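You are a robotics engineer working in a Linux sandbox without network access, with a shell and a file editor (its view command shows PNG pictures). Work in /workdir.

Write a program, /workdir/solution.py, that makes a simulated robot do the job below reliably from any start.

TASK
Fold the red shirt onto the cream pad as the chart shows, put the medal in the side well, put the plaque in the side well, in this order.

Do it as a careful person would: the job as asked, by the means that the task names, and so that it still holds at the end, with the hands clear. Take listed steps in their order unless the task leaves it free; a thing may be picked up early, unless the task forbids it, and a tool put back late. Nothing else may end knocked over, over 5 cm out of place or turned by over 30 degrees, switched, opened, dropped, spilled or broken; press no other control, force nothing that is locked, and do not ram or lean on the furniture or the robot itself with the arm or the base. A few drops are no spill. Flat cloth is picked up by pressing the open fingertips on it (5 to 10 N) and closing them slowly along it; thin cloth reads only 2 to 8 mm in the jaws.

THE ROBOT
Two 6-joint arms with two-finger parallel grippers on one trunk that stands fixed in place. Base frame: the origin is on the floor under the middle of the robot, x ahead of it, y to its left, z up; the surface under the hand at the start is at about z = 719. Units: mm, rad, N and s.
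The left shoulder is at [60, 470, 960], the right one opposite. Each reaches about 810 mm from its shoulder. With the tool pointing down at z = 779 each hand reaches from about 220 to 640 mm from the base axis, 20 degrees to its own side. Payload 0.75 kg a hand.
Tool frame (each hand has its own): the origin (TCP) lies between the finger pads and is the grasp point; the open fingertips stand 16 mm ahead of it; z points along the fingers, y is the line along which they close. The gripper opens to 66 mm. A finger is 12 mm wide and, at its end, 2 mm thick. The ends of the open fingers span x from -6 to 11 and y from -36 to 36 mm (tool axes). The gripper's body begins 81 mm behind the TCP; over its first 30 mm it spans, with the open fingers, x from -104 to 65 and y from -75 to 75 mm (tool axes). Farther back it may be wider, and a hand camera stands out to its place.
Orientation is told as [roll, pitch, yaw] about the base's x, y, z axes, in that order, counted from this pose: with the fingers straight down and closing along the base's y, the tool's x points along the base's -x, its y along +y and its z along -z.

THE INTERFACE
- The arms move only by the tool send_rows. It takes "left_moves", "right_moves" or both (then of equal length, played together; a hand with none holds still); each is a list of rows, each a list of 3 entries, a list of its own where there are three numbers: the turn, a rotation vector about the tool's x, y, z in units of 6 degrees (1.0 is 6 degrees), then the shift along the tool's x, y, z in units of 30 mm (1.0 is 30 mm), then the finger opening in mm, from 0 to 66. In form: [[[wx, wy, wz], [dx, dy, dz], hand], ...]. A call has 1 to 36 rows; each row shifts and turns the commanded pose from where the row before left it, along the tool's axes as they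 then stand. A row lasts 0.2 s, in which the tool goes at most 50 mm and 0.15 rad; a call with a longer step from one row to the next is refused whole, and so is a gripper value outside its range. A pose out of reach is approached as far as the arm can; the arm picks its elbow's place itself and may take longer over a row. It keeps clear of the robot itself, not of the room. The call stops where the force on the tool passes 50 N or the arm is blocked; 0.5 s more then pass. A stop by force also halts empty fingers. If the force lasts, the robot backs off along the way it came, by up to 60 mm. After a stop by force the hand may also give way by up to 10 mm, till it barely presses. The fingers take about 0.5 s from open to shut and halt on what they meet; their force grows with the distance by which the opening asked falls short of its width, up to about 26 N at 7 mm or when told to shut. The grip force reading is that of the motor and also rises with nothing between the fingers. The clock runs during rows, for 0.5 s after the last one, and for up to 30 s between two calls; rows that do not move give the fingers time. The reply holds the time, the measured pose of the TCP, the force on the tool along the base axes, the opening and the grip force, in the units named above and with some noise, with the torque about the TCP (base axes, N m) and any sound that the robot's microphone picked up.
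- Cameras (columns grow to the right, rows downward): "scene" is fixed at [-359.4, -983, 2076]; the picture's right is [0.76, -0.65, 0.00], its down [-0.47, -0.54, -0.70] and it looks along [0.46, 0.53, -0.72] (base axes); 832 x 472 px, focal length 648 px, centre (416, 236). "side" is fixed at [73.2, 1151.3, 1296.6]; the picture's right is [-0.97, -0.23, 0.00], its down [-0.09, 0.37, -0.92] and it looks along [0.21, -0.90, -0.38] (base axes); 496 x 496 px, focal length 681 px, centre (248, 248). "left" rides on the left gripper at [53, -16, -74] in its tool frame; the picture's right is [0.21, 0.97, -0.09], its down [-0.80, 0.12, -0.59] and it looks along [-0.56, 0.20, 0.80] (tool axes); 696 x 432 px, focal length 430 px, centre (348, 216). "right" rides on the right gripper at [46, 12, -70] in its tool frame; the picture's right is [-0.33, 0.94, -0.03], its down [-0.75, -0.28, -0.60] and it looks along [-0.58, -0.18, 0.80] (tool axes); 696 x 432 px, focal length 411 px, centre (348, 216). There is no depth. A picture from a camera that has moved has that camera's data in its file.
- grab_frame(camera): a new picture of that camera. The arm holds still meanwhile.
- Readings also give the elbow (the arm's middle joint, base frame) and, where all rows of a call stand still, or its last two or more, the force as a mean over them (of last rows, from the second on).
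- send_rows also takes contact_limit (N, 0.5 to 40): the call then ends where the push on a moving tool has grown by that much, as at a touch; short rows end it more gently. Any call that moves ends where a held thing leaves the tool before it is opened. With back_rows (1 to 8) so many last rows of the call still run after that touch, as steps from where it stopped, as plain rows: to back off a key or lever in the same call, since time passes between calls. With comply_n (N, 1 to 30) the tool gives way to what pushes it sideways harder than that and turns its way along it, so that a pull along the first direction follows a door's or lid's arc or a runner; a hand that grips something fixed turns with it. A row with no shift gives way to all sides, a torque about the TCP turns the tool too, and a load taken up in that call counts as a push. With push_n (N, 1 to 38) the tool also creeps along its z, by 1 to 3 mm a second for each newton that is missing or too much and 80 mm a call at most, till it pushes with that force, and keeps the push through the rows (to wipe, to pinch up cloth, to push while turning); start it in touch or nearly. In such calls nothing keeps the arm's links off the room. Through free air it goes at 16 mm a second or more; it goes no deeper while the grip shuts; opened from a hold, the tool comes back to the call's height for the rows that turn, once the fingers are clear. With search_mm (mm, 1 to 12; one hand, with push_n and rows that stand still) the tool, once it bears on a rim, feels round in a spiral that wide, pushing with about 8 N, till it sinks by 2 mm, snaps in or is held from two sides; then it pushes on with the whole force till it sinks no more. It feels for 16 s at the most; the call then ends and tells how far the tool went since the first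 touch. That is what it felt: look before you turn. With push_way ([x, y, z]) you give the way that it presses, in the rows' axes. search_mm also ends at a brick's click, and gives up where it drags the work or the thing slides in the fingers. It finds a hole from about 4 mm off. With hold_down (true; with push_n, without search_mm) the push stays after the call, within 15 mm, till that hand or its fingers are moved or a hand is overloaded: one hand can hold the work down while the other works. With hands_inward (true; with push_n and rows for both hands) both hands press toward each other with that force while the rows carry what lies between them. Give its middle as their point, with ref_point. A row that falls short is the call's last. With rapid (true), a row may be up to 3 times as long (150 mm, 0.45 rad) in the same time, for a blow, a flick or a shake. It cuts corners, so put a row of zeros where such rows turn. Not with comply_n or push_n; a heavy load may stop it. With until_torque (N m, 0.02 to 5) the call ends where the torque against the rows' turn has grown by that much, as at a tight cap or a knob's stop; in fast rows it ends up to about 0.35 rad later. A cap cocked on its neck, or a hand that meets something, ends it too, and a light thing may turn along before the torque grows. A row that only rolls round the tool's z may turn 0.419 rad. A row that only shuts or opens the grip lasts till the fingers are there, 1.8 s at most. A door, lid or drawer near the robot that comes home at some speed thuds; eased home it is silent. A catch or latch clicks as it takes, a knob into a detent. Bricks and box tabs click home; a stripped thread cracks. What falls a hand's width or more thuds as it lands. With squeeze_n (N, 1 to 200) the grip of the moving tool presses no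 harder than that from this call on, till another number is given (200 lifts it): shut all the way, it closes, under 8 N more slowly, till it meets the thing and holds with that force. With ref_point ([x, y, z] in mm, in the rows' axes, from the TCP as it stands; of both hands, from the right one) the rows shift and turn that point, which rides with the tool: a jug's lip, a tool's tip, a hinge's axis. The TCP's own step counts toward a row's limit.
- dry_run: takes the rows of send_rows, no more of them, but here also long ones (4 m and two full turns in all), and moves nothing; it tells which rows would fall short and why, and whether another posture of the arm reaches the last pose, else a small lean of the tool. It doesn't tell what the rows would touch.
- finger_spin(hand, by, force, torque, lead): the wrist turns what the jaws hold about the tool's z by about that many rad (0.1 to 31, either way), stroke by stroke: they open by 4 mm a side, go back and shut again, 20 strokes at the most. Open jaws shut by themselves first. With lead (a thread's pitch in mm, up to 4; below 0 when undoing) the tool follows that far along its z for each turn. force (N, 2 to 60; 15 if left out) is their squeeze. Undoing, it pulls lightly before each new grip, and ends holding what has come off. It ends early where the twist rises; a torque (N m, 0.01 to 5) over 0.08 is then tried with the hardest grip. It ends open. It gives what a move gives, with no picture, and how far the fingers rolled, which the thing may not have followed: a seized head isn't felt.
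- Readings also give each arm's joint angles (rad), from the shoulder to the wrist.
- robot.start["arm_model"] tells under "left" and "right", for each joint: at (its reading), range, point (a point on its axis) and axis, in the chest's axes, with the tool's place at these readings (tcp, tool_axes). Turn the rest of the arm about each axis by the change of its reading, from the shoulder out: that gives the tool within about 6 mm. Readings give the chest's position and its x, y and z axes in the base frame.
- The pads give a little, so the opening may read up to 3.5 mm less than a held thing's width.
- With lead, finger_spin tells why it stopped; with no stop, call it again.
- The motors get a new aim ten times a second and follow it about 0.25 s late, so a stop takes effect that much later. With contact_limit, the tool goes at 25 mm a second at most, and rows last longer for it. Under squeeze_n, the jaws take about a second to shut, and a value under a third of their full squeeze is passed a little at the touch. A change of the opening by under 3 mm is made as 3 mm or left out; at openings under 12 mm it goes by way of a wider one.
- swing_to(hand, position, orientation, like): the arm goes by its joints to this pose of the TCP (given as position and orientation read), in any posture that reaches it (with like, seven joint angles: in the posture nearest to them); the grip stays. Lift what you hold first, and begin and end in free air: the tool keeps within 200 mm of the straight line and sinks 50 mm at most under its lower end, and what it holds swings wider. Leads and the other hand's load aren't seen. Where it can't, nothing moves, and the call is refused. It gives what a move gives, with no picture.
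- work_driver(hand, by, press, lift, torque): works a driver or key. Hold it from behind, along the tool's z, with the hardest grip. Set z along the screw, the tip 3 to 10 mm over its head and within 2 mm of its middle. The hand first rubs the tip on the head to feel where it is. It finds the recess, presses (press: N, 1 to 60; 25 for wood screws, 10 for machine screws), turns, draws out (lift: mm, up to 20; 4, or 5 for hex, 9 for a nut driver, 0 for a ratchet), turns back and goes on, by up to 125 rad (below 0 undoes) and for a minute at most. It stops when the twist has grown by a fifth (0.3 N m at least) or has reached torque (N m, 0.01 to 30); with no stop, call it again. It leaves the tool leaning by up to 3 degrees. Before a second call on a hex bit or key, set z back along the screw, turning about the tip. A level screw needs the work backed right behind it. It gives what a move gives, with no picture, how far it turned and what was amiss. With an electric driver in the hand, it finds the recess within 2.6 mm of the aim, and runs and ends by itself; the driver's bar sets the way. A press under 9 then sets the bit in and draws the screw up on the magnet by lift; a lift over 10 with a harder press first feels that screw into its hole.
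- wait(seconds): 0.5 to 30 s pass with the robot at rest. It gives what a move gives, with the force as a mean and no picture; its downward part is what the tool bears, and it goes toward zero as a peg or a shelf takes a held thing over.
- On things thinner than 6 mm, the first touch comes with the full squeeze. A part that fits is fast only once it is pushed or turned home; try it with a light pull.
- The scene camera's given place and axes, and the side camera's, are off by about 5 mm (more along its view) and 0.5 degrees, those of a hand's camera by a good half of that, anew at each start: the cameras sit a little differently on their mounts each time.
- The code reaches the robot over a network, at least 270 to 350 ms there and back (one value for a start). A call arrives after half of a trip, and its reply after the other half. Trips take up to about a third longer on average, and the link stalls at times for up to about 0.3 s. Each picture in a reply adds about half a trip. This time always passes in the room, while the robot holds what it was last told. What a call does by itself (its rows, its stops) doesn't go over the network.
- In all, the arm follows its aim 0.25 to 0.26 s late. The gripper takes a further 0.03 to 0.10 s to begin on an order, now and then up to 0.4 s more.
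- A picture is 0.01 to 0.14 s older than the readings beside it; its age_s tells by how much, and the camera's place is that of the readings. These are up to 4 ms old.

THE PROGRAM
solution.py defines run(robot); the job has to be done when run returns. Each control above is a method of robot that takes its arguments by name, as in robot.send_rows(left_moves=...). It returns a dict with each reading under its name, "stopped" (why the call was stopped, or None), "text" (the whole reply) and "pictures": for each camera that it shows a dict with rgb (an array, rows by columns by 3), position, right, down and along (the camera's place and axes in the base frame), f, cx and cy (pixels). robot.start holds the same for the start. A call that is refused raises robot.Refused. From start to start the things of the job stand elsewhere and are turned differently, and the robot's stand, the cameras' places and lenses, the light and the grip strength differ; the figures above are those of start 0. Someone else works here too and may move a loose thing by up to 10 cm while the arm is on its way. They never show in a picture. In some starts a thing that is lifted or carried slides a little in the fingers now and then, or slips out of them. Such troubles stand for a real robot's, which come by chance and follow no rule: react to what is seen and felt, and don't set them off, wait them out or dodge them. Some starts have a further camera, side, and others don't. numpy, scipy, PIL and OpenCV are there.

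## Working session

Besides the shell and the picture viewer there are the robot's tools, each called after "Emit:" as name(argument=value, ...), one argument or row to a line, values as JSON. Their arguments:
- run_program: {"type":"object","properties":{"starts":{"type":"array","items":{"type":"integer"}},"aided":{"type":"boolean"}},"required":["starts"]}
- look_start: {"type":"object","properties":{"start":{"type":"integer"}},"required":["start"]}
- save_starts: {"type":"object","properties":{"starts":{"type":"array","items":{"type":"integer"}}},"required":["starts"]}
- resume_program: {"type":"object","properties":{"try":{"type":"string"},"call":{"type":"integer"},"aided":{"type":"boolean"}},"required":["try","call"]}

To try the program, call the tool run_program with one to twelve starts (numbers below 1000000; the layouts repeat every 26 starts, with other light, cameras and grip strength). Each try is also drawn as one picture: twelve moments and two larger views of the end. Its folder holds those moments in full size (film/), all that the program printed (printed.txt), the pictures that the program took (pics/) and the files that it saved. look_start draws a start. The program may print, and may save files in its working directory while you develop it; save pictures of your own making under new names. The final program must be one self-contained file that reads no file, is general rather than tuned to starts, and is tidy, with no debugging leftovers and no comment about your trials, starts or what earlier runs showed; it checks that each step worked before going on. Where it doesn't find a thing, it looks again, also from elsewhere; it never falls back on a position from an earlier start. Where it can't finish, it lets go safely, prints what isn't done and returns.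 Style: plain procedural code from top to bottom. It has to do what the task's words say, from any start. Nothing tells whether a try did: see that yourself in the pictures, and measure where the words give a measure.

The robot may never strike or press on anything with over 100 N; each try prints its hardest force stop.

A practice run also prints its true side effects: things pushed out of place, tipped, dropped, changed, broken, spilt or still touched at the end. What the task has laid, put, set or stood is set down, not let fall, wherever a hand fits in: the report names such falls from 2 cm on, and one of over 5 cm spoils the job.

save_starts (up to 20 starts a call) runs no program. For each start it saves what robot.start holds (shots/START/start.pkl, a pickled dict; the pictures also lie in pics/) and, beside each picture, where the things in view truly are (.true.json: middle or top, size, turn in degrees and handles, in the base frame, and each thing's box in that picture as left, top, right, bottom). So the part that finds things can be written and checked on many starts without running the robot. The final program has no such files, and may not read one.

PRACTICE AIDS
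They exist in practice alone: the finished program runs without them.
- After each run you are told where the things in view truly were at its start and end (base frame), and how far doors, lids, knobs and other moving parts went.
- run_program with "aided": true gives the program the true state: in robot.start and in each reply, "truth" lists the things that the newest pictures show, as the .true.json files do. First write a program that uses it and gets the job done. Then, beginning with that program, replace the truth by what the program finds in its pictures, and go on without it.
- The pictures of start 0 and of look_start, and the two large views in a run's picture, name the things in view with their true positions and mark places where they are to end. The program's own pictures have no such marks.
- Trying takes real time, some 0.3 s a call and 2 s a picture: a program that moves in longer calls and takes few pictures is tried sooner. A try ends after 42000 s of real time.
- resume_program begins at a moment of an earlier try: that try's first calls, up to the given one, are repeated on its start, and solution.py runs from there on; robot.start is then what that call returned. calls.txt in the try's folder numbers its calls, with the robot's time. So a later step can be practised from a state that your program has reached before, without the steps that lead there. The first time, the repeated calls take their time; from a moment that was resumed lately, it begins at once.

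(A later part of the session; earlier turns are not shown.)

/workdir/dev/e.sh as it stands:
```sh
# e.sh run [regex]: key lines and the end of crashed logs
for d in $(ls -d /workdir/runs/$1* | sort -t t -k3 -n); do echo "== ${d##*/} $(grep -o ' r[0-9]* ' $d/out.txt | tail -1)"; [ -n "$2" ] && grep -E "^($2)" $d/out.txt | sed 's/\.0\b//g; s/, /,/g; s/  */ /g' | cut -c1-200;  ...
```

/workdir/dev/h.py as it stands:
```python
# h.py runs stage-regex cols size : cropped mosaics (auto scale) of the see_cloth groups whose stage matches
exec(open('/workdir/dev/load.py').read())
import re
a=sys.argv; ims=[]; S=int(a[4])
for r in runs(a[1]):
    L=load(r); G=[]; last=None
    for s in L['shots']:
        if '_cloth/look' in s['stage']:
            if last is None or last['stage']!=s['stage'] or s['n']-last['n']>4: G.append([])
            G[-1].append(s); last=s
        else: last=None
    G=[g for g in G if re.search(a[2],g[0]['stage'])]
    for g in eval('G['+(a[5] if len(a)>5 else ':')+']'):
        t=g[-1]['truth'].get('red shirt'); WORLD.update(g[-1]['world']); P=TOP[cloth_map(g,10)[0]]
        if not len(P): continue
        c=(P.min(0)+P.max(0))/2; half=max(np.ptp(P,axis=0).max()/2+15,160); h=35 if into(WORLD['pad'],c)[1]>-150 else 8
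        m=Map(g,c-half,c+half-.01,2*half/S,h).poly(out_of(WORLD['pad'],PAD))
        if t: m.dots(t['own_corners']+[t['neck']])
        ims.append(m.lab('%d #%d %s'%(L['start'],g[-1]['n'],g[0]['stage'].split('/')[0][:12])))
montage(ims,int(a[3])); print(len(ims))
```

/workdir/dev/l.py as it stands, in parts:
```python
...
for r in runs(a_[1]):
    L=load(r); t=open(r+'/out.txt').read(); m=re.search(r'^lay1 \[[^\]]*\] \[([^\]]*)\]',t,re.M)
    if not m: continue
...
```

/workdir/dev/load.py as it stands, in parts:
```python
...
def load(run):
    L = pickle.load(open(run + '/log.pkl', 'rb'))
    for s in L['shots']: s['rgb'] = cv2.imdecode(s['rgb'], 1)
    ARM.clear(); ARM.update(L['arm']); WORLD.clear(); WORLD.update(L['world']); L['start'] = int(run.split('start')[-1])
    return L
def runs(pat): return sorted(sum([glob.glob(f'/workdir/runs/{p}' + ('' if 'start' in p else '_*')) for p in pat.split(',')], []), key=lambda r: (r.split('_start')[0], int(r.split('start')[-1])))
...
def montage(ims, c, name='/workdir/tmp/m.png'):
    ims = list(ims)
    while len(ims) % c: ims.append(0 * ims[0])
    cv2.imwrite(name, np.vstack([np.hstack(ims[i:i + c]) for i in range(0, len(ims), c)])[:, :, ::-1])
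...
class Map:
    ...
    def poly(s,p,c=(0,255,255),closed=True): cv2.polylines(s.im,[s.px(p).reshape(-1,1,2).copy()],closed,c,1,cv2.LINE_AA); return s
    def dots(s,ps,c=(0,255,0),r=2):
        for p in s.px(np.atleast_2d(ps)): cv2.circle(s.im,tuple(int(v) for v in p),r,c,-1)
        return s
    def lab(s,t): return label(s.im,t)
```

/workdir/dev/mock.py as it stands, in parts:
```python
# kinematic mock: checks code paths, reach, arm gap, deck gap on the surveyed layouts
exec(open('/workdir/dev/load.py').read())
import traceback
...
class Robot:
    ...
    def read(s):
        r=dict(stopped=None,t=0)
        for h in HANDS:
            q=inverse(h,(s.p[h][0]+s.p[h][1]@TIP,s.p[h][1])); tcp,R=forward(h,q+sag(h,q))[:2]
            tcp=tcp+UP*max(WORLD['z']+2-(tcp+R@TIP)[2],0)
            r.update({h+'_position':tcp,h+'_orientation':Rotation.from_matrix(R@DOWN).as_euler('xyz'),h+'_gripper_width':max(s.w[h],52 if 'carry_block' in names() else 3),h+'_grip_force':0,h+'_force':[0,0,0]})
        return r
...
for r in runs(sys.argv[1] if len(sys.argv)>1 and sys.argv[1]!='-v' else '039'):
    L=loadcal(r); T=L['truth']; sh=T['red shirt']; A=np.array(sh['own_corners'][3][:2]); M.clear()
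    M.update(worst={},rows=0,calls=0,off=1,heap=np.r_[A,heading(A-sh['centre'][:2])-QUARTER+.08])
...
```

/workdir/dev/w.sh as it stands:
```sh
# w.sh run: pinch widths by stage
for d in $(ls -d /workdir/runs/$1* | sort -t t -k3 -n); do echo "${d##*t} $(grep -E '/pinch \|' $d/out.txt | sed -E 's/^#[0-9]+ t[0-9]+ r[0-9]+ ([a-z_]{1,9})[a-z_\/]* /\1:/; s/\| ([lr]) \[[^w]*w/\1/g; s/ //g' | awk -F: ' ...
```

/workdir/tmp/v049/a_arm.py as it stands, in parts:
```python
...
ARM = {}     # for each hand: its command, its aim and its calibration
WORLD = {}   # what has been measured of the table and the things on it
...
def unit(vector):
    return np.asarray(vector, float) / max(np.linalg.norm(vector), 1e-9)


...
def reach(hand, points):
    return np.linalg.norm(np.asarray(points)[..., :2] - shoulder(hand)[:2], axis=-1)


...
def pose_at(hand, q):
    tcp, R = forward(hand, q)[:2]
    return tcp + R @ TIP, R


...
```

Emit:
run_program(
  starts=[289,296,303,305,306,307,308,309,310,311],
  aided=true,
)

```text
start 289: the program ran to its end; ended at 381 s after 196 calls; force stops 0; side effects: none; picture: runs/050_start289/film.png
truly, at the start (base frame, mm): red shirt middle [361.0, -196.0, 749.0], its own corners (two of the hem, then the upper outer ends) [[306.0, -208.0, 730.0], [366.0, -191.0, 729.0], [379.0, -263.0, 729.0], [342.0, -74.0, 729.0]], the middle of its top edge [413.0, -171.0, 729.0], 22% lying open; medal middle [348.0, -421.0, 736.0], turned -106.0 degrees; side well top [385.0, 168.0, 733.0], turned -92.0 degrees; plaque middle [464.0, -389.0, 736.0], turned -51.0 degrees; shadow box middle [389.0, 278.0, 743.0], turned -92.0 degrees
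truly, at the end (base frame, mm): red shirt middle [387.0, 308.0, 759.0], its own corners (two of the hem, then the upper outer ends) [[501.0, 355.0, 751.0], [457.0, 272.0, 753.0], [448.0, 322.0, 756.0], [399.0, 256.0, 759.0]], the middle of its top edge [488.0, 339.0, 752.0], 27% lying open; medal middle [290.0, -563.0, 736.0], turned -89.0 degrees; side well top [385.0, 168.0, 733.0], turned -92.0 degrees; plaque middle [399.0, -560.0, 736.0], turned -88.0 degrees; pad middle [390.0, 322.0, 741.0]; shadow box middle [389.0, 278.0, 743.0], turned -92.0 degrees; large picture frame middle [673.0, 390.0, 735.0], turned 94.0 degrees; grey frame glass middle [673.0, 390.0, 734.0], turned 94.0 degrees; spotted backing board middle [673.0, 390.0, 732.0], turned 94.0 degrees
truly, parts that move: white frame strut turns from 0 (shut) to 38 (open) degrees: 38.4 at the start, 38.4 to 38.4 on the way, 38.4 at the end; spray bottle trigger turns from 0 (shut) to 20 (open) degrees: -0 at the start, -0 to -0 on the way, -0 at the end

start 296: the program ran to its end; ended at 388 s after 188 calls; force stops 0; side effects: none; picture: runs/050_start296/film.png
truly, at the start (base frame, mm): red shirt middle [467.0, 54.0, 734.0], its own corners (two of the hem, then the upper outer ends) [[420.0, 24.0, 715.0], [470.0, 60.0, 714.0], [507.0, -3.0, 713.0], [408.0, 162.0, 714.0]], the middle of its top edge [507.0, 94.0, 714.0], 22% lying open; medal middle [409.0, -233.0, 723.0], turned -64.0 degrees; side well top [412.0, 411.0, 718.0], turned -70.0 degrees; plaque middle [588.0, -181.0, 721.0], turned 99.0 degrees
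truly, at the end (base frame, mm): red shirt middle [354.0, 563.0, 743.0], its own corners (two of the hem, then the upper outer ends) [[437.0, 638.0, 742.0], [459.0, 587.0, 745.0], [335.0, 591.0, 742.0], [381.0, 560.0, 744.0]], the middle of its top edge [452.0, 587.0, 748.0], 25% lying open; medal middle [386.0, -367.0, 723.0], turned -81.0 degrees; side well top [412.0, 411.0, 718.0], turned -70.0 degrees; plaque middle [491.0, -352.0, 721.0], turned -81.0 degrees; shadow box middle [374.0, 514.0, 728.0], turned -70.0 degrees; pad middle [358.0, 555.0, 726.0]
truly, parts that move: white frame strut turns from 0 (shut) to 38 (open) degrees: 38.4 at the start, 38.4 to 38.4 on the way, 38.4 at the end

start 303: the program ran to its end; ended at 410 s after 203 calls; force stops 0; side effects: none; picture: runs/050_start303/film.png
truly, at the start (base frame, mm): red shirt middle [491.0, 34.0, 747.0], its own corners (two of the hem, then the upper outer ends) [[458.0, -11.0, 728.0], [492.0, 41.0, 727.0], [550.0, -4.0, 726.0], [397.0, 113.0, 727.0]], the middle of its top edge [514.0, 87.0, 727.0], 22% lying open; medal middle [444.0, -271.0, 736.0], turned -47.0 degrees; side well top [402.0, 383.0, 731.0], turned -73.0 degrees; plaque middle [649.0, -212.0, 734.0], turned 84.0 degrees
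truly, at the end (base frame, mm): red shirt middle [357.0, 530.0, 756.0], its own corners (two of the hem, then the upper outer ends) [[431.0, 590.0, 754.0], [469.0, 540.0, 747.0], [346.0, 573.0, 752.0], [392.0, 498.0, 756.0]], the middle of its top edge [464.0, 540.0, 752.0], 24% lying open; medal middle [462.0, -377.0, 736.0], turned -78.0 degrees; side well top [402.0, 383.0, 731.0], turned -73.0 degrees; plaque middle [567.0, -354.0, 734.0], turned -76.0 degrees; shadow box middle [370.0, 489.0, 741.0], turned -73.0 degrees; pad middle [357.0, 530.0, 739.0]
truly, parts that move: white frame strut turns from 0 (shut) to 38 (open) degrees: 38.4 at the start, 38.4 to 38.4 on the way, 38.4 at the end

start 305: the program ran to its end; ended at 385 s after 200 calls; force stops 0; side effects: none; picture: runs/050_start305/film.png
truly, at the start (base frame, mm): red shirt middle [385.0, -39.0, 743.0], its own corners (two of the hem, then the upper outer ends) [[334.0, -62.0, 725.0], [389.0, -33.0, 723.0], [418.0, -101.0, 723.0], [340.0, 76.0, 723.0]], the middle of its top edge [430.0, -3.0, 724.0], 22% lying open; medal middle [323.0, -362.0, 732.0], turned -65.0 degrees; side well top [375.0, 254.0, 728.0], turned -79.0 degrees; plaque middle [514.0, -314.0, 730.0], turned 79.0 degrees
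truly, at the end (base frame, mm): red shirt middle [340.0, 398.0, 753.0], its own corners (two of the hem, then the upper outer ends) [[429.0, 451.0, 749.0], [452.0, 375.0, 754.0], [314.0, 385.0, 745.0], [375.0, 357.0, 759.0]], the middle of its top edge [433.0, 391.0, 746.0], 25% lying open; medal middle [311.0, -504.0, 732.0], turned -86.0 degrees; side well top [375.0, 254.0, 728.0], turned -79.0 degrees; plaque middle [416.0, -495.0, 730.0], turned 95.0 degrees; pad middle [344.0, 405.0, 736.0]; shadow box middle [353.0, 363.0, 738.0], turned -79.0 degrees; large picture frame middle [628.0, 473.0, 729.0], turned 98.0 degrees; grey frame glass middle [628.0, 473.0, 728.0], turned 98.0 degrees; spotted backing board middle [628.0, 473.0, 726.0], turned 98.0 degrees
truly, parts that move: white frame strut turns from 0 (shut) to 38 (open) degrees: 38.4 at the start, 38.4 to 38.4 on the way, 38.4 at the end; spray bottle trigger turns from 0 (shut) to 20 (open) degrees: -0 at the start, -0 to -0 on the way, -0 at the end
Stopped because a move fell short. Not done: folding the shirt onto the pad, putting the medal in the well, putting the plaque in the well.

start 306: the program ran to its end; ended at 405 s after 203 calls; force stops 0; side effects: none; picture: runs/050_start306/film.png
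truly, at the start (base frame, mm): red shirt middle [392.0, -164.0, 735.0], its own corners (two of the hem, then the upper outer ends) [[336.0, -162.0, 716.0], [398.0, -161.0, 715.0], [392.0, -234.0, 714.0], [406.0, -42.0, 715.0]], the middle of its top edge [449.0, -155.0, 715.0], 22% lying open; medal middle [351.0, -366.0, 722.0], turned -94.0 degrees; side well top [519.0, 235.0, 719.0], turned -101.0 degrees; plaque middle [482.0, -394.0, 721.0], turned 78.0 degrees
truly, at the end (base frame, mm): red shirt middle [537.0, 391.0, 744.0], its own corners (two of the hem, then the upper outer ends) [[621.0, 403.0, 750.0], [619.0, 361.0, 744.0], [573.0, 405.0, 740.0], [558.0, 323.0, 749.0]], the middle of its top edge [638.0, 394.0, 741.0], 24% lying open; medal middle [261.0, -519.0, 722.0], turned -104.0 degrees; side well top [519.0, 235.0, 719.0], turned -101.0 degrees; plaque middle [363.0, -544.0, 721.0], turned 79.0 degrees; pad middle [548.0, 386.0, 727.0]; shadow box middle [540.0, 344.0, 729.0], turned -101.0 degrees

start 307: the program ran to its end; ended at 372 s after 183 calls; force stops 0; side effects: none; picture: runs/050_start307/film.png
truly, at the start (base frame, mm): red shirt middle [364.0, -192.0, 746.0], its own corners (two of the hem, then the upper outer ends) [[308.0, -191.0, 727.0], [370.0, -188.0, 726.0], [367.0, -262.0, 725.0], [373.0, -69.0, 725.0]], the middle of its top edge [420.0, -180.0, 726.0], 22% lying open; medal middle [275.0, -448.0, 734.0], turned -125.0 degrees; side well top [423.0, 246.0, 730.0], turned -100.0 degrees; plaque middle [399.0, -482.0, 732.0], turned -171.0 degrees
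truly, at the end (base frame, mm): red shirt middle [447.0, 394.0, 753.0], its own corners (two of the hem, then the upper outer ends) [[550.0, 409.0, 751.0], [553.0, 350.0, 753.0], [466.0, 456.0, 751.0], [463.0, 365.0, 754.0]], the middle of its top edge [546.0, 364.0, 750.0], 25% lying open; medal middle [270.0, -578.0, 734.0], turned -99.0 degrees; side well top [423.0, 246.0, 730.0], turned -100.0 degrees; plaque middle [399.0, -482.0, 732.0], turned -171.0 degrees; pad middle [448.0, 397.0, 738.0]; shadow box middle [441.0, 355.0, 740.0], turned -100.0 degrees
truly, parts that move: spray bottle trigger turns from 0 (shut) to 20 (open) degrees: -0 at the start, -0 to -0 on the way, -0 at the end; white frame strut turns from 0 (shut) to 38 (open) degrees: 38.4 at the start, 38.4 to 38.4 on the way, 38.4 at the end

start 308: the program ran to its end; ended at 381 s after 186 calls; force stops 0; side effects: none; picture: runs/050_start308/film.png
truly, at the start (base frame, mm): red shirt middle [394.0, -115.0, 747.0], its own corners (two of the hem, then the upper outer ends) [[340.0, -129.0, 728.0], [399.0, -110.0, 727.0], [415.0, -181.0, 727.0], [371.0, 6.0, 727.0]], the middle of its top edge [446.0, -88.0, 727.0], 22% lying open; medal middle [222.0, -353.0, 735.0], turned -83.0 degrees; side well top [433.0, 174.0, 731.0], turned -95.0 degrees; plaque middle [333.0, -424.0, 735.0], turned 118.0 degrees; spray bottle middle [470.0, -823.0, 1000.0], turned -76.0 degrees; shadow box middle [442.0, 284.0, 741.0], turned -95.0 degrees
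truly, at the end (base frame, mm): red shirt middle [433.0, 326.0, 756.0], its own corners (two of the hem, then the upper outer ends) [[526.0, 346.0, 754.0], [517.0, 301.0, 753.0], [474.0, 373.0, 753.0], [453.0, 248.0, 763.0]], the middle of its top edge [540.0, 317.0, 749.0], 24% lying open; medal middle [274.0, -517.0, 735.0], turned -99.0 degrees; side well top [433.0, 174.0, 731.0], turned -95.0 degrees; plaque middle [382.0, -537.0, 735.0], turned 79.0 degrees; pad middle [446.0, 327.0, 739.0]; shadow box middle [442.0, 284.0, 741.0], turned -95.0 degrees; spray bottle middle [470.0, -823.0, 1000.0], turned -76.0 degrees

start 309: the program ran to its end; ended at 373 s after 191 calls; force stops 0; side effects: none; picture: runs/050_start309/film.png
truly, at the start (base frame, mm): red shirt middle [425.0, -92.0, 740.0], its own corners (two of the hem, then the upper outer ends) [[373.0, -113.0, 721.0], [429.0, -87.0, 720.0], [454.0, -156.0, 720.0], [387.0, 25.0, 720.0]], the middle of its top edge [472.0, -60.0, 720.0], 22% lying open; medal middle [405.0, -309.0, 728.0], turned -74.0 degrees; side well top [394.0, 248.0, 725.0], turned -77.0 degrees; plaque middle [514.0, -296.0, 727.0], turned -66.0 degrees; shadow box middle [370.0, 356.0, 735.0], turned -77.0 degrees
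truly, at the end (base frame, mm): red shirt middle [354.0, 395.0, 748.0], its own corners (two of the hem, then the upper outer ends) [[441.0, 452.0, 747.0], [452.0, 415.0, 747.0], [365.0, 451.0, 746.0], [389.0, 343.0, 751.0]], the middle of its top edge [452.0, 417.0, 750.0], 25% lying open; medal middle [386.0, -487.0, 728.0], turned -81.0 degrees; side well top [394.0, 248.0, 725.0], turned -77.0 degrees; plaque middle [490.0, -471.0, 727.0], turned -77.0 degrees; pad middle [360.0, 398.0, 733.0]; shadow box middle [370.0, 356.0, 735.0], turned -77.0 degrees; large picture frame middle [631.0, 515.0, 726.0], turned 102.0 degrees; grey frame glass middle [631.0, 515.0, 725.0], turned 102.0 degrees; spotted backing board middle [631.0, 515.0, 723.0], turned 102.0 degrees
truly, parts that move: white frame strut turns from 0 (shut) to 38 (open) degrees: 38.4 at the start, 38.4 to 38.4 on the way, 38.4 at the end; spray bottle trigger turns from 0 (shut) to 20 (open) degrees: -0 at the start, -0 to -0 on the way, -0 at the end

start 310: the program ran to its end; ended at 386 s after 195 calls; force stops 0; side effects: none; picture: runs/050_start310/film.png
truly, at the start (base frame, mm): red shirt middle [517.0, 45.0, 735.0], its own corners (two of the hem, then the upper outer ends) [[466.0, 22.0, 716.0], [521.0, 51.0, 715.0], [549.0, -17.0, 715.0], [473.0, 160.0, 715.0]], the middle of its top edge [563.0, 80.0, 715.0], 22% lying open; medal middle [389.0, -242.0, 722.0], turned -114.0 degrees; side well top [562.0, 307.0, 719.0], turned -93.0 degrees; plaque middle [538.0, -277.0, 722.0], turned -96.0 degrees
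truly, at the end (base frame, mm): red shirt middle [562.0, 457.0, 745.0], its own corners (two of the hem, then the upper outer ends) [[675.0, 469.0, 744.0], [661.0, 404.0, 751.0], [600.0, 510.0, 742.0], [574.0, 402.0, 752.0]], the middle of its top edge [656.0, 459.0, 746.0], 25% lying open; medal middle [329.0, -432.0, 722.0], turned 171.0 degrees; side well top [562.0, 307.0, 719.0], turned -93.0 degrees; plaque middle [432.0, -444.0, 722.0], turned -94.0 degrees; pad middle [569.0, 460.0, 727.0]; shadow box middle [567.0, 417.0, 729.0], turned -93.0 degrees
truly, parts that move: white frame strut turns from 0 (shut) to 38 (open) degrees: 38.5 at the start, 38.5 to 38.5 on the way, 38.5 at the end

start 311: the program ran to its end; ended at 356 s after 192 calls; force stops 0; side effects: none; picture: runs/050_start311/film.png
truly, at the start (base frame, mm): red shirt middle [360.0, -56.0, 742.0], its own corners (two of the hem, then the upper outer ends) [[312.0, -83.0, 723.0], [364.0, -50.0, 721.0], [398.0, -115.0, 721.0], [308.0, 55.0, 721.0]], the middle of its top edge [403.0, -17.0, 722.0], 22% lying open; medal middle [331.0, -306.0, 730.0], turned -104.0 degrees; side well top [437.0, 274.0, 726.0], turned -108.0 degrees; plaque middle [408.0, -311.0, 729.0], turned 161.0 degrees; shadow box middle [471.0, 379.0, 736.0], turned -108.0 degrees; pad middle [484.0, 420.0, 734.0]
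truly, at the end (base frame, mm): red shirt middle [485.0, 420.0, 749.0], its own corners (two of the hem, then the upper outer ends) [[588.0, 445.0, 747.0], [576.0, 383.0, 748.0], [458.0, 413.0, 746.0], [501.0, 364.0, 755.0]], the middle of its top edge [580.0, 371.0, 751.0], 26% lying open; medal middle [267.0, -439.0, 730.0], turned 168.0 degrees; side well top [437.0, 274.0, 726.0], turned -108.0 degrees; plaque middle [372.0, -461.0, 729.0], turned 79.0 degrees; pad middle [483.0, 421.0, 734.0]; shadow box middle [471.0, 379.0, 736.0], turned -108.0 degrees
truly, parts that move: white frame strut turns from 0 (shut) to 38 (open) degrees: 38.4 at the start, 38.4 to 38.4 on the way, 38.4 at the end
```

```bash
cd /workdir; sh dev/w.sh 050; sh dev/e.sh 050 'hem|square|onpad'; python3 dev/r.py 050 300 5; cp tmp/m.png tmp/m2.png; python3 dev/h.py 050 'fold_far|fold_in|bring' 9 215 ':3'
```

```text
289  take_slee:l2.3>r2.8 fold_near:l2.5r3.0 lay_acros:l2.3r3.2>l2.3>l2.3 fold_far_:l2.3r2.3 fold_in_h:l0.0r3.0>l1.8 tow_onto_:l3.7>l7.4
296  take_slee:l1.8>r2.7 fold_near:l1.8r2.1 lay_acros:l4.2r3.6 fold_far_:l2.1r2.4 fold_in_h:l3.0r3.9 tow_onto_:l7.8
303  take_slee:l2.4>r2.9 fold_near:l2.2r2.0 lay_acros:l3.3r4.6 fold_far_:l2.2r2.4 fold_in_h:l2.2r3.3 tow_onto_:l6.8
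305  take_slee:l2.8>r2.8 fold_near:l2.3r2.3 lay_acros:l3.2r3.7 fold_far_:l3.0r2.3 fold_in_h:l3.2r3.0 tow_onto_:l6.0
306  take_slee:l2.5>r2.8 fold_near:l1.9r3.1 lay_acros:l1.9r3.1>l1.6>l3.4 fold_far_:l1.9r2.5 fold_in_h:l3.1r3.1 tow_onto_:l6.2
307  take_slee:l2.6>r3.4 fold_near:l0.0r2.5>l2.5 lay_acros:l4.4r4.1 fold_far_:l2.3r2.4 fold_in_h:l2.3r3.9 tow_onto_:l8.2
308  take_slee:l2.2>r2.8 fold_near:l1.5r2.8 lay_acros:l2.5r3.5>l4.0 fold_far_:l2.8r2.8 fold_in_h:l3.5r3.0 tow_onto_:l8.0
309  take_slee:l2.7>r2.5 fold_near:l2.3r2.7 lay_acros:l3.2r3.4 fold_far_:l2.7r1.5 fold_in_h:l2.1r3.2 tow_onto_:l6.7
310  take_slee:l2.5>r2.2 fold_near:l1.6r1.7 lay_acros:l3.6r4.1 fold_far_:l2.3r2.6 fold_in_h:l2.0r3.7 tow_onto_:l5.9
311  take_slee:l2.6>r2.6 fold_near:l2.0r2.6 lay_acros:l4.3r3.3 fold_far_:l2.3r2.3 fold_in_h:l3.0r2.6 tow_onto_:l6.3
== 050_start289  r 
hem 100 back -265 height 95.34846368256824 held [[-195,92],[-199,-80]] [[120,29],[69,-43],[-127,1],[-159,-56],[-155,18]]
square [522.83 -65.96 0.75] [191.5 193.08] [[108,40],[67,-44],[58,3],[8,-64],[95,5]]
square [449.62 -68.01 -0.27] [194.73 196.78] [[108,45],[65,-38],[56,9],[6,-60],[92,9]]
onpad [ 5.28 -6.97] 4.650978311061546 [203.92 200.71] [[114,44],[73,-41],[62,9],[16,-59],[102,28]]
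== 050_start296  r 
hem 35 back -305 height 121.92130586151319 held [[-183,72],[-209,-75]] [[48,30],[40,-18],[-141,26],[-191,-15],[-223,-17]]
square [495.16 -46.99 0.97] [201.04 170.41] [[100,34],[92,-15],[-12,34],[17,-15],[93,-35]]
square [488.37 -45.11 0.39] [203.1 169.12] [[101,39],[94,-12],[-11,32],[20,-14],[96,-35]]
onpad [2.11 9.6 ] 1.2527072052780652 [201.63 172.69] [[100,49],[103,-6],[-12,41],[20,-4],[96,-4]]
== 050_start303  r 
hem -5 back -355 height 111.72618539726885 held [[-188,70],[-205,-71]] [[8,31],[16,-23],[-180,35],[-241,-37],[-253,-31]]
square [480.88 -40.9 0.87] [196.64 177.55] [[87,33],[95,-15],[-0,40],[23,-43],[97,-43]]
square [476.98 -39.45 0.32] [200.13 176.09] [[84,43],[97,-11],[-1,41],[21,-40],[102,-35]]
onpad [ 2.53 -1.2 ] 2.2041725339097007 [198.55 176.24] [[87,37],[109,-22],[0,45],[23,-40],[104,-20]]
== 050_start305  r 
hem 50 back -285 height 122.16545808718382 held [[-183,80],[-204,-76]] [[65,29],[71,-23],[-151,6],[-176,-49],[-192,-14]]
square [474.35 -34.29 1.01] [196.69 177.75] [[99,25],[104,-28],[-33,-12],[29,-56],[87,-34]]
square [460.46 -35.83 0.61] [197.39 178.36] [[102,32],[108,-22],[-29,-8],[32,-54],[97,-36]]
square [453.88 -33.14 0.28] [198.4 178.16] [[102,36],[109,-18],[-30,-7],[32,-52],[96,-35]]
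held [-88.38  81.29] start [ -64.3 -382.3]
#196 t378 r1855 tow_onto_pad/move | l [244 468  30] e[0 0 0] F[1 0 1] w5.5 {'left hand out of reach, approached as far as the arm can': "row 9 (row 9: the arm would meet the robot's body; short by 4.0 mm and 0.017 rad)"}
#200 t385 r1910 withdraw/swing | l [329 420 273] e[-1  0 -5] F[-2  0 -1] w66.0 | r [ 330 -422  280] e[ 0 -2  2] F[2 1 1] w65.5 
== 050_start306  r 
hem 60 back -300 height 87.54727320204451 held [[-185,85],[-198,-73]] [[54,21],[58,-18],[-152,23],[-217,-59],[-213,25]]
square [492.49 -47.28 0.86] [207.71 180.09] [[72,27],[73,-13],[26,19],[23,-68],[88,18]]
square [495.14 -47.31 -0.14] [207.09 179.92] [[78,23],[78,-18],[31,15],[24,-72],[93,10]]
onpad [-11.84 3.1 ] -0.3481672602646557 [207.17 176.19] [[69,23],[75,-18],[22,17],[21,-66],[88,18]]
== 050_start307  r 
hem 70 back -285 height 97.24188873320911 held [[-186,77],[-199,-74]] [[86,24],[84,-37],[-155,60],[-167,-30],[-191,-19]]
square [500.34 -63.09 0.86] [194.88 174.5 ] [[98,36],[98,-19],[10,67],[21,-23],[95,-22]]
square [459.03 -54.9 -0.33] [198.51 172.75] [[93,40],[98,-16],[4,67],[14,-21],[94,-19]]
onpad [ 5.52 -5.85] 1.3872234569010689 [203.17 175.62] [[93,32],[106,-25],[2,64],[15,-26],[97,-13]]
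== 050_start308  r 
hem 100 back -260 height 96.83815450511291 held [[-190,70],[-200,-72]] [[112,30],[103,-4],[-113,38],[-166,-68],[-159,2]]
square [512.54 -60.87 0.71] [214.03 175.89] [[87,31],[81,-5],[35,52],[24,-78],[109,-9]]
square [485.81 -65.67 -0.32] [211.44 173.82] [[85,38],[80,1],[31,56],[25,-75],[106,-3]]
onpad [-10.14 -0.4 ] -1.9292835802266652 [212.6 169.68] [[78,29],[73,-16],[23,52],[14,-75],[94,2]]
== 050_start309  r 
hem 60 back -295 height 102.88192202647261 held [[-190,79],[-200,-78]] [[81,17],[64,-23],[-144,25],[-204,-69],[-199,-5]]
square [490.05 -49.4 0.96] [204.15 185.17] [[105,26],[90,-13],[29,45],[22,-67],[104,-17]]
square [490.07 -47.04 0.23] [203.64 180.09] [[102,41],[93,-3],[26,50],[25,-63],[105,-5]]
onpad [-2.76 -2.43] -0.37011234486815475 [196.33 178.87] [[95,35],[98,-3],[20,51],[21,-60],[98,-1]]
== 050_start310  r 
hem 40 back -310 height 97.47476226410181 held [[-190,81],[-191,-77]] [[67,20],[45,-31],[-165,38],[-211,-61],[-224,-3]]
square [494.75 -45.31 0.93] [202.75 173.99] [[106,31],[89,-33],[30,54],[11,-58],[96,-4]]
square [491.81 -37.98 0.02] [203.27 174.38] [[106,34],[91,-32],[32,56],[11,-57],[98,-7]]
onpad [-2.23 -5.01] -4.68760711381651 [209.65 172.72] [[103,16],[93,-49],[26,53],[6,-56],[85,5]]
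== 050_start311  r 
hem 65 back -295 height 96.45278588436749 held [[-186,76],[-204,-73]] [[67,40],[68,-10],[-152,30],[-205,-48],[-206,-15]]
square [484.68 -50.7 0.77] [198.29 182.43] [[86,50],[87,-4],[-33,-9],[20,-55],[95,-30]]
square [422.75 -32.06 -0.48] [198.8 185. ] [[88,46],[88,-10],[-34,-12],[18,-60],[94,-35]]
onpad [5.37 2.93] 4.65274666479362 [203.98 189.42] [[89,55],[96,-7],[-25,-15],[31,-49],[104,-18]]
 289 hull 212x210 c(  4, -8) a  3 fill 0.91 | med 203x200 c(  5, -6) a  4 out(far,l,near,r) [5 2 4 5] | vs target [ 2 10 -5 25] | N [98 26] top 45
 296 hull 214x177 c(  6,  8) a  1 fill 0.92 | med 201x171 c(  2,  9) a  1 out(far,l,near,r) [10  1  2  4] | vs target [  5   9 -10 -12] | N [ 93 -16] top 37
 303 hull 216x183 c(  8, -1) a  1 fill 0.88 | med 198x176 c(  2, -1) a  2 out(far,l,near,r) [13  4  2  5] | vs target [ 8  2 -9  1] | N [100 -22] top 36
050_start305 none
 306 hull 220x191 c( -7,  2) a  1 fill 0.88 | med 207x175 c(-11,  2) a  0 out(far,l,near,r) [11  9  2  5] | vs target [-7 10  8  1] | N [99 14] top 37
 307 hull 221x179 c(  7, -5) a  0 fill 0.91 | med 202x174 c(  5, -5) a  1 out(far,l,near,r) [9 4 6 2] | vs target [ 8 -6 -7  5] | N [91 -9] top 33
 308 hull 226x178 c( -6, -2) a -1 fill 0.90 | med 212x169 c(-10,  0) a -2 out(far,l,near,r) [12  4  2  3] | vs target [-4 -1  9  3] | N [104   6] top 35
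 309 hull 222x190 c(  0, -2) a  0 fill 0.85 | med 195x178 c( -2, -2) a  0 out(far,l,near,r) [14  7 10  7] | vs target [0 4 1 9] | N [100   1] top 38
 310 hull 220x188 c(  2,  0) a -4 fill 0.89 | med 209x172 c( -2, -4) a -4 out(far,l,near,r) [ 9 13  1  2] | vs target [ 6 -1  3  7] | N [85 17] top 44
 311 hull 219x201 c(  8,  0) a  5 fill 0.87 | med 203x189 c(  5,  2) a  5 out(far,l,near,r) [11  2  4  9] | vs target [15 16 -8  4] | N [ 96 -29] top 31
30
```

View /workdir/tmp/m2.png

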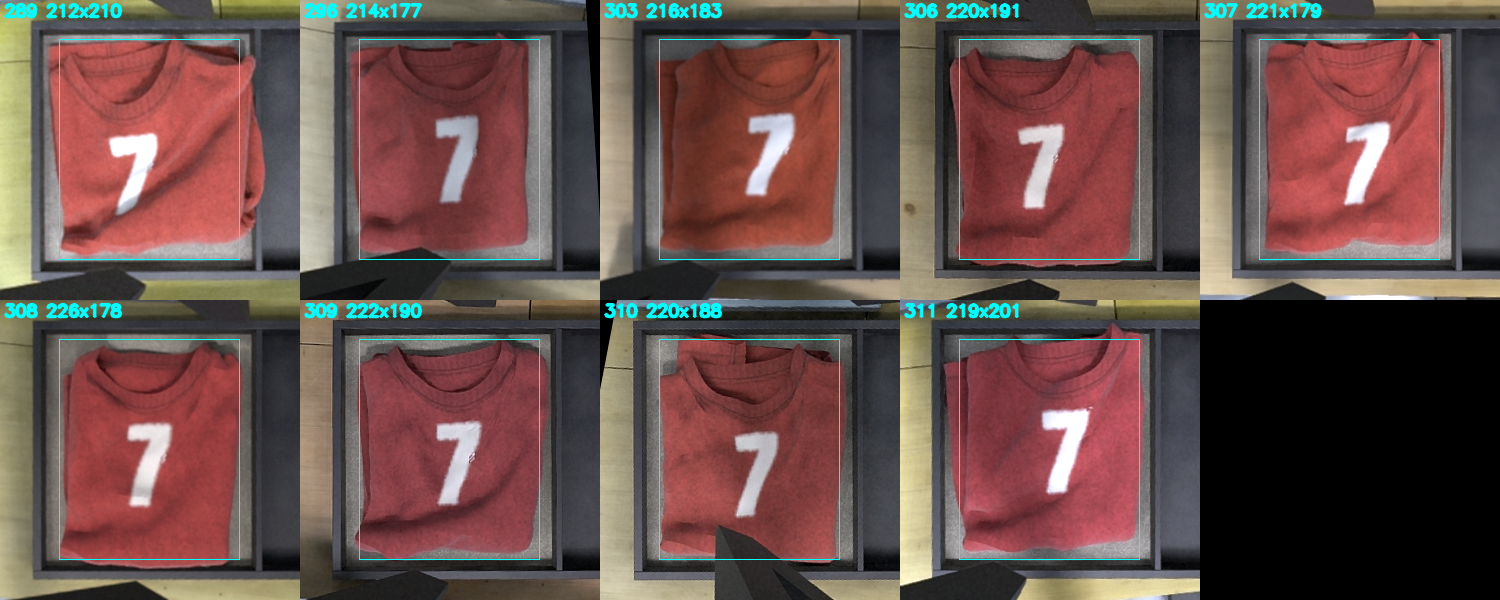

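View /workdir/tmp/m.png

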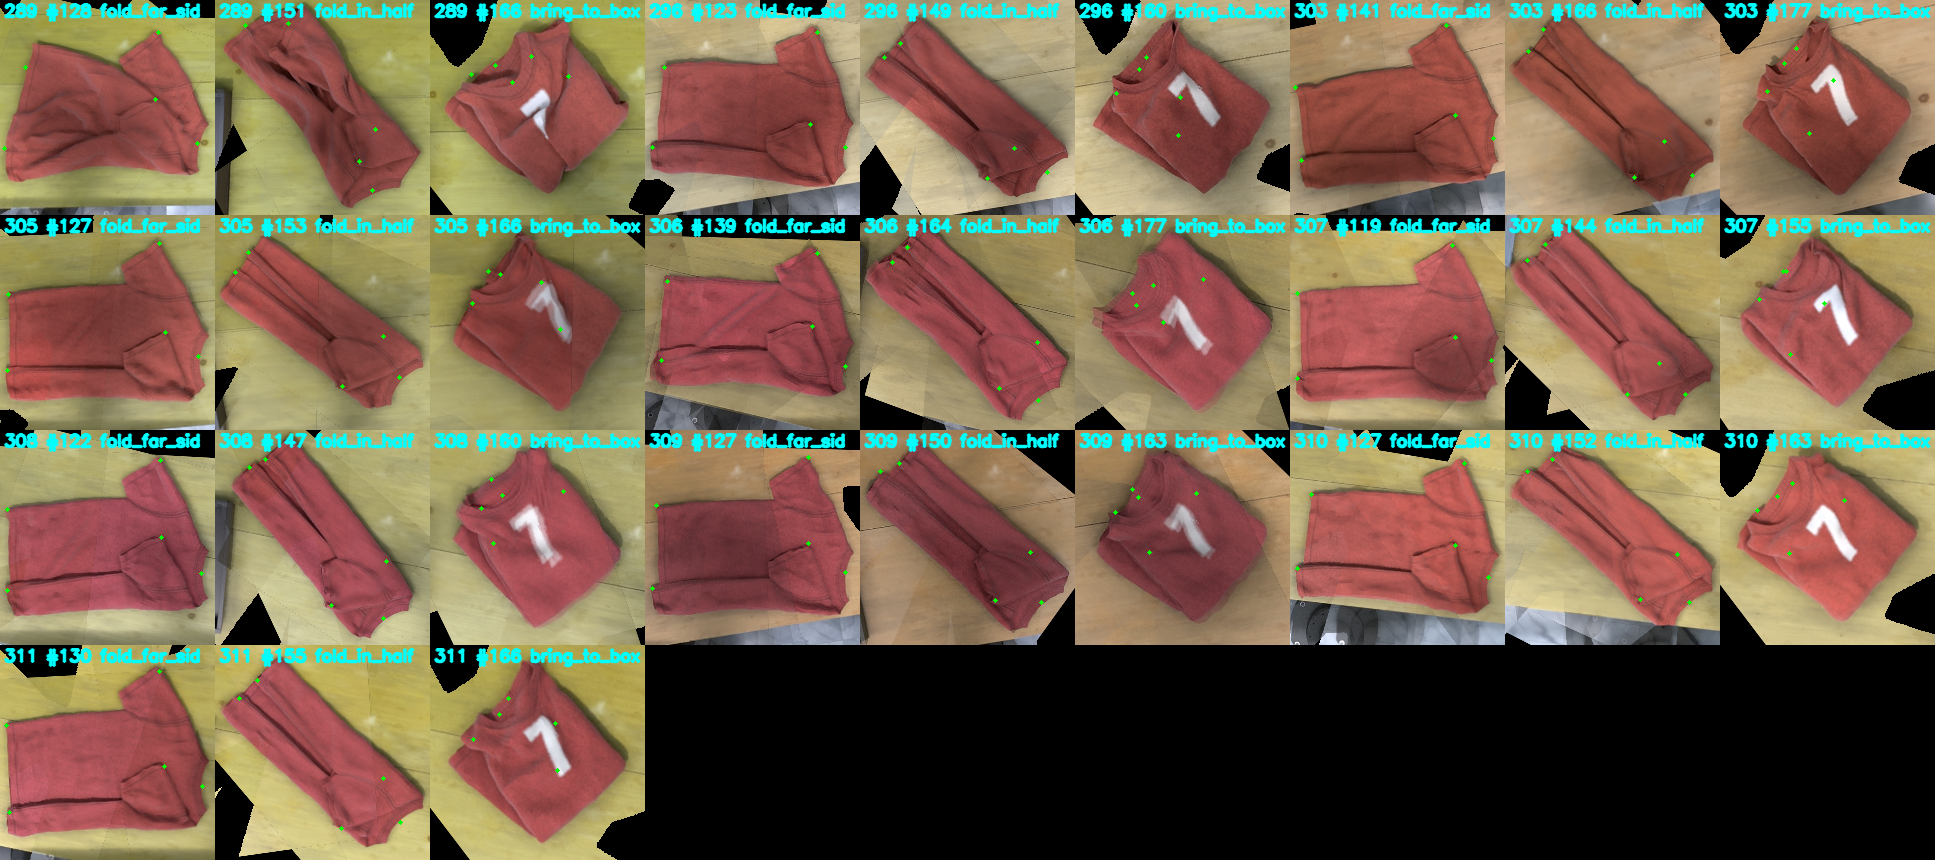

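```bash
cd /workdir && cat > tmp/t2.py <<'EOF'
exec(open('/workdir/dev/load.py').read())
import re
ims=[]
for r in runs('050,049,048_start3,048_start24'):
    t=open(r+'/out.txt').read(); L=load(r)
    sh=[s for s in L['shots'] if 'lay_across/pinch/cloth_shift' in s['stage'] and s['hand']=='left'][0]
    T=sh['truth']['red shirt']; C=np.array(T['own_corners'][0])
    m=re.findall(r'lay_across/pinch \| l \[([^\]]*)\] e\[([^\]]*)\] F\[([^\]]*)\] w([\d.]+)',t)
    p=np.array(m[0][0].split(),float); R=pose_at('left',sh['q']+ARM['left']['error'][:6])[1]
    g=lambda k: [eval(x) for x in re.findall(r'\[\[.*?\]\]',re.search('^'+k+'.*',t,re.M).group(0))]
    pc=g('P,C'); far=g('far'); sl=g('sleeve')
    print(L['start'],'reach %d tilt %.2f ytilt %.2f'%(reach('left',p),np.arccos(-R[2,2]),R[2,1]),'F',m[0][2].split()[-1],'z',p[2],[x[3] for x in m],'corner',pc[0][1],'C',pc[1][0],'| top',pc[0][0],'N',pc[1][4],'-> N',far[1][4],'C',far[1][0],'| pivot-N',np.subtract(sl[0][1],sl[1][4]))
    if L['start'] in (289,306,308,269,3,307,311,296):
        WORLD.update(sh['world']); y=unit(R[:2,1])
        ims.append(Map([sh],p[:2]-70,p[:2]+69.99,.5,8).poly([p[:2]-24*y,p[:2]+24*y]).dots(C).lab('%d %s'%(L['start'],[x[3] for x in m])))
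montage(ims,4)
EOF
python3 tmp/t2.py | sed 's/\.0\b//g; s/, /,/g'
```

```text
3 reach 653 tilt 0.31 ytilt 0.00 F 6 z 4 ['2.4','2.4','2.9'] corner [419,6] C [414,-38] | top [14,-8] N [19,-87] -> N [98,-369] C [58,70] | pivot-N [-3. 80.]
24 reach 658 tilt 0.36 ytilt -0.00 F 0 z 9 ['2.7','3.5'] corner [415,-5] C [414,-47] | top [34,5] N [5,-87] -> N [102,-420] C [41,4] | pivot-N [19. 65.]
10 reach 646 tilt 0.32 ytilt 0.00 F 3 z 5 ['2.7','3.3'] corner [403,-6] C [388,-46] | top [15,10] N [-11,-91] -> N [107,-417] C [32,2] | pivot-N [25. 76.]
17 reach 644 tilt 0.32 ytilt 0.00 F 3 z 7 ['4.7'] corner [408,1] C [405,-52] | top [16,4] N [3,-100] -> N [112,-422] C [52,-0] | pivot-N [16. 81.]
262 reach 635 tilt 0.24 ytilt -0.00 F 1 z 5 ['3.7'] corner [411,1] C [407,-58] | top [3,7] N [-9,-84] -> N [85,-416] C [48,4] | pivot-N [21. 85.]
264 reach 641 tilt 0.28 ytilt 0.00 F 8 z 7 ['3.4'] corner [415,3] C [411,-39] | top [23,11] N [-4,-80] -> N [101,-413] C [38,9] | pivot-N [22. 69.]
266 reach 647 tilt 0.32 ytilt 0.01 F 3 z 7 ['4'] corner [396,-8] C [386,-47] | top [22,8] N [-10,-62] -> N [64,-407] C [38,18] | pivot-N [24. 71.]
269 reach 659 tilt 0.40 ytilt 0.00 F 3 z 8 ['2.1','2.7','4.5'] corner [413,8] C [403,-25] | top [17,-1] N [-5,-91] -> N [97,-417] C [35,18] | pivot-N [28. 77.]
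271 reach 646 tilt 0.32 ytilt 0.00 F 4 z 7 ['3.7'] corner [413,-6] C [408,-53] | top [22,6] N [-10,-98] -> N [102,-421] C [36,0] | pivot-N [17. 69.]
273 reach 631 tilt 0.28 ytilt 0.00 F 5 z 5 ['3.9'] corner [405,7] C [403,-43] | top [21,7] N [-9,-84] -> N [86,-404] C [32,9] | pivot-N [24. 63.]
274 reach 640 tilt 0.28 ytilt 0.00 F 1 z 7 ['4.9'] corner [412,1] C [413,-51] | top [23,1] N [4,-105] -> N [107,-422] C [43,-6] | pivot-N [13. 79.]
275 reach 649 tilt 0.32 ytilt 0.01 F 2 z 8 ['4.1'] corner [413,-4] C [409,-45] | top [22,-8] N [2,-95] -> N [72,-403] C [37,6] | pivot-N [18. 80.]
276 reach 648 tilt 0.32 ytilt 0.01 F 4 z 6 ['3.9'] corner [412,9] C [406,-41] | top [16,4] N [-13,-89] -> N [99,-418] C [41,4] | pivot-N [28. 81.]
278 reach 651 tilt 0.36 ytilt 0.00 F 1 z 7 ['3.5'] corner [428,1] C [412,-38] | top [22,3] N [3,-86] -> N [107,-426] C [59,-13] | pivot-N [21. 85.]
289 reach 667 tilt 0.44 ytilt 0.00 F 2 z 7 ['2.3','2.3','2.3'] corner [429,-2] C [417,-57] | top [15,-12] N [17,-79] -> N [24,-325] C [73,93] | pivot-N [ 0. 64.]
296 reach 638 tilt 0.28 ytilt 0.00 F 2 z 6 ['4.2'] corner [412,9] C [407,-55] | top [15,2] N [-2,-87] -> N [89,-422] C [44,3] | pivot-N [15. 74.]
303 reach 663 tilt 0.40 ytilt -0.00 F 0 z 8 ['3.3'] corner [409,-7] C [402,-51] | top [20,8] N [5,-78] -> N [89,-423] C [56,-5] | pivot-N [13. 60.]
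305 reach 649 tilt 0.32 ytilt 0.00 F 2 z 7 ['3.2'] corner [411,1] C [406,-62] | top [11,4] N [4,-84] -> N [96,-414] C [60,3] | pivot-N [ 5. 72.]
306 reach 672 tilt 0.40 ytilt 0.00 F 6 z 4 ['1.9','1.6','3.4'] corner [438,2] C [410,-64] | top [14,-6] N [-2,-74] -> N [61,-413] C [44,-4] | pivot-N [14. 71.]
307 reach 671 tilt 0.44 ytilt 0.00 F 1 z 7 ['4.4'] corner [430,-11] C [418,-51] | top [29,4] N [12,-76] -> N [86,-413] C [43,5] | pivot-N [ 9. 61.]
308 reach 673 tilt 0.44 ytilt 0.00 F 1 z 8 ['2.5','4'] corner [437,-4] C [417,-56] | top [14,-6] N [6,-77] -> N [73,-415] C [53,7] | pivot-N [ 6. 78.]
309 reach 645 tilt 0.32 ytilt -0.00 F 2 z 6 ['3.2'] corner [417,5] C [422,-59] | top [13,6] N [6,-77] -> N [86,-411] C [55,13] | pivot-N [ 7. 69.]
310 reach 661 tilt 0.35 ytilt 0.01 F 3 z 8 ['3.6'] corner [432,14] C [423,-44] | top [22,3] N [6,-75] -> N [77,-412] C [52,15] | pivot-N [11. 70.]
311 reach 661 tilt 0.40 ytilt -0.00 F 1 z 9 ['4.3'] corner [429,-4] C [418,-55] | top [26,-1] N [9,-83] -> N [89,-419] C [42,-3] | pivot-N [15. 76.]
```

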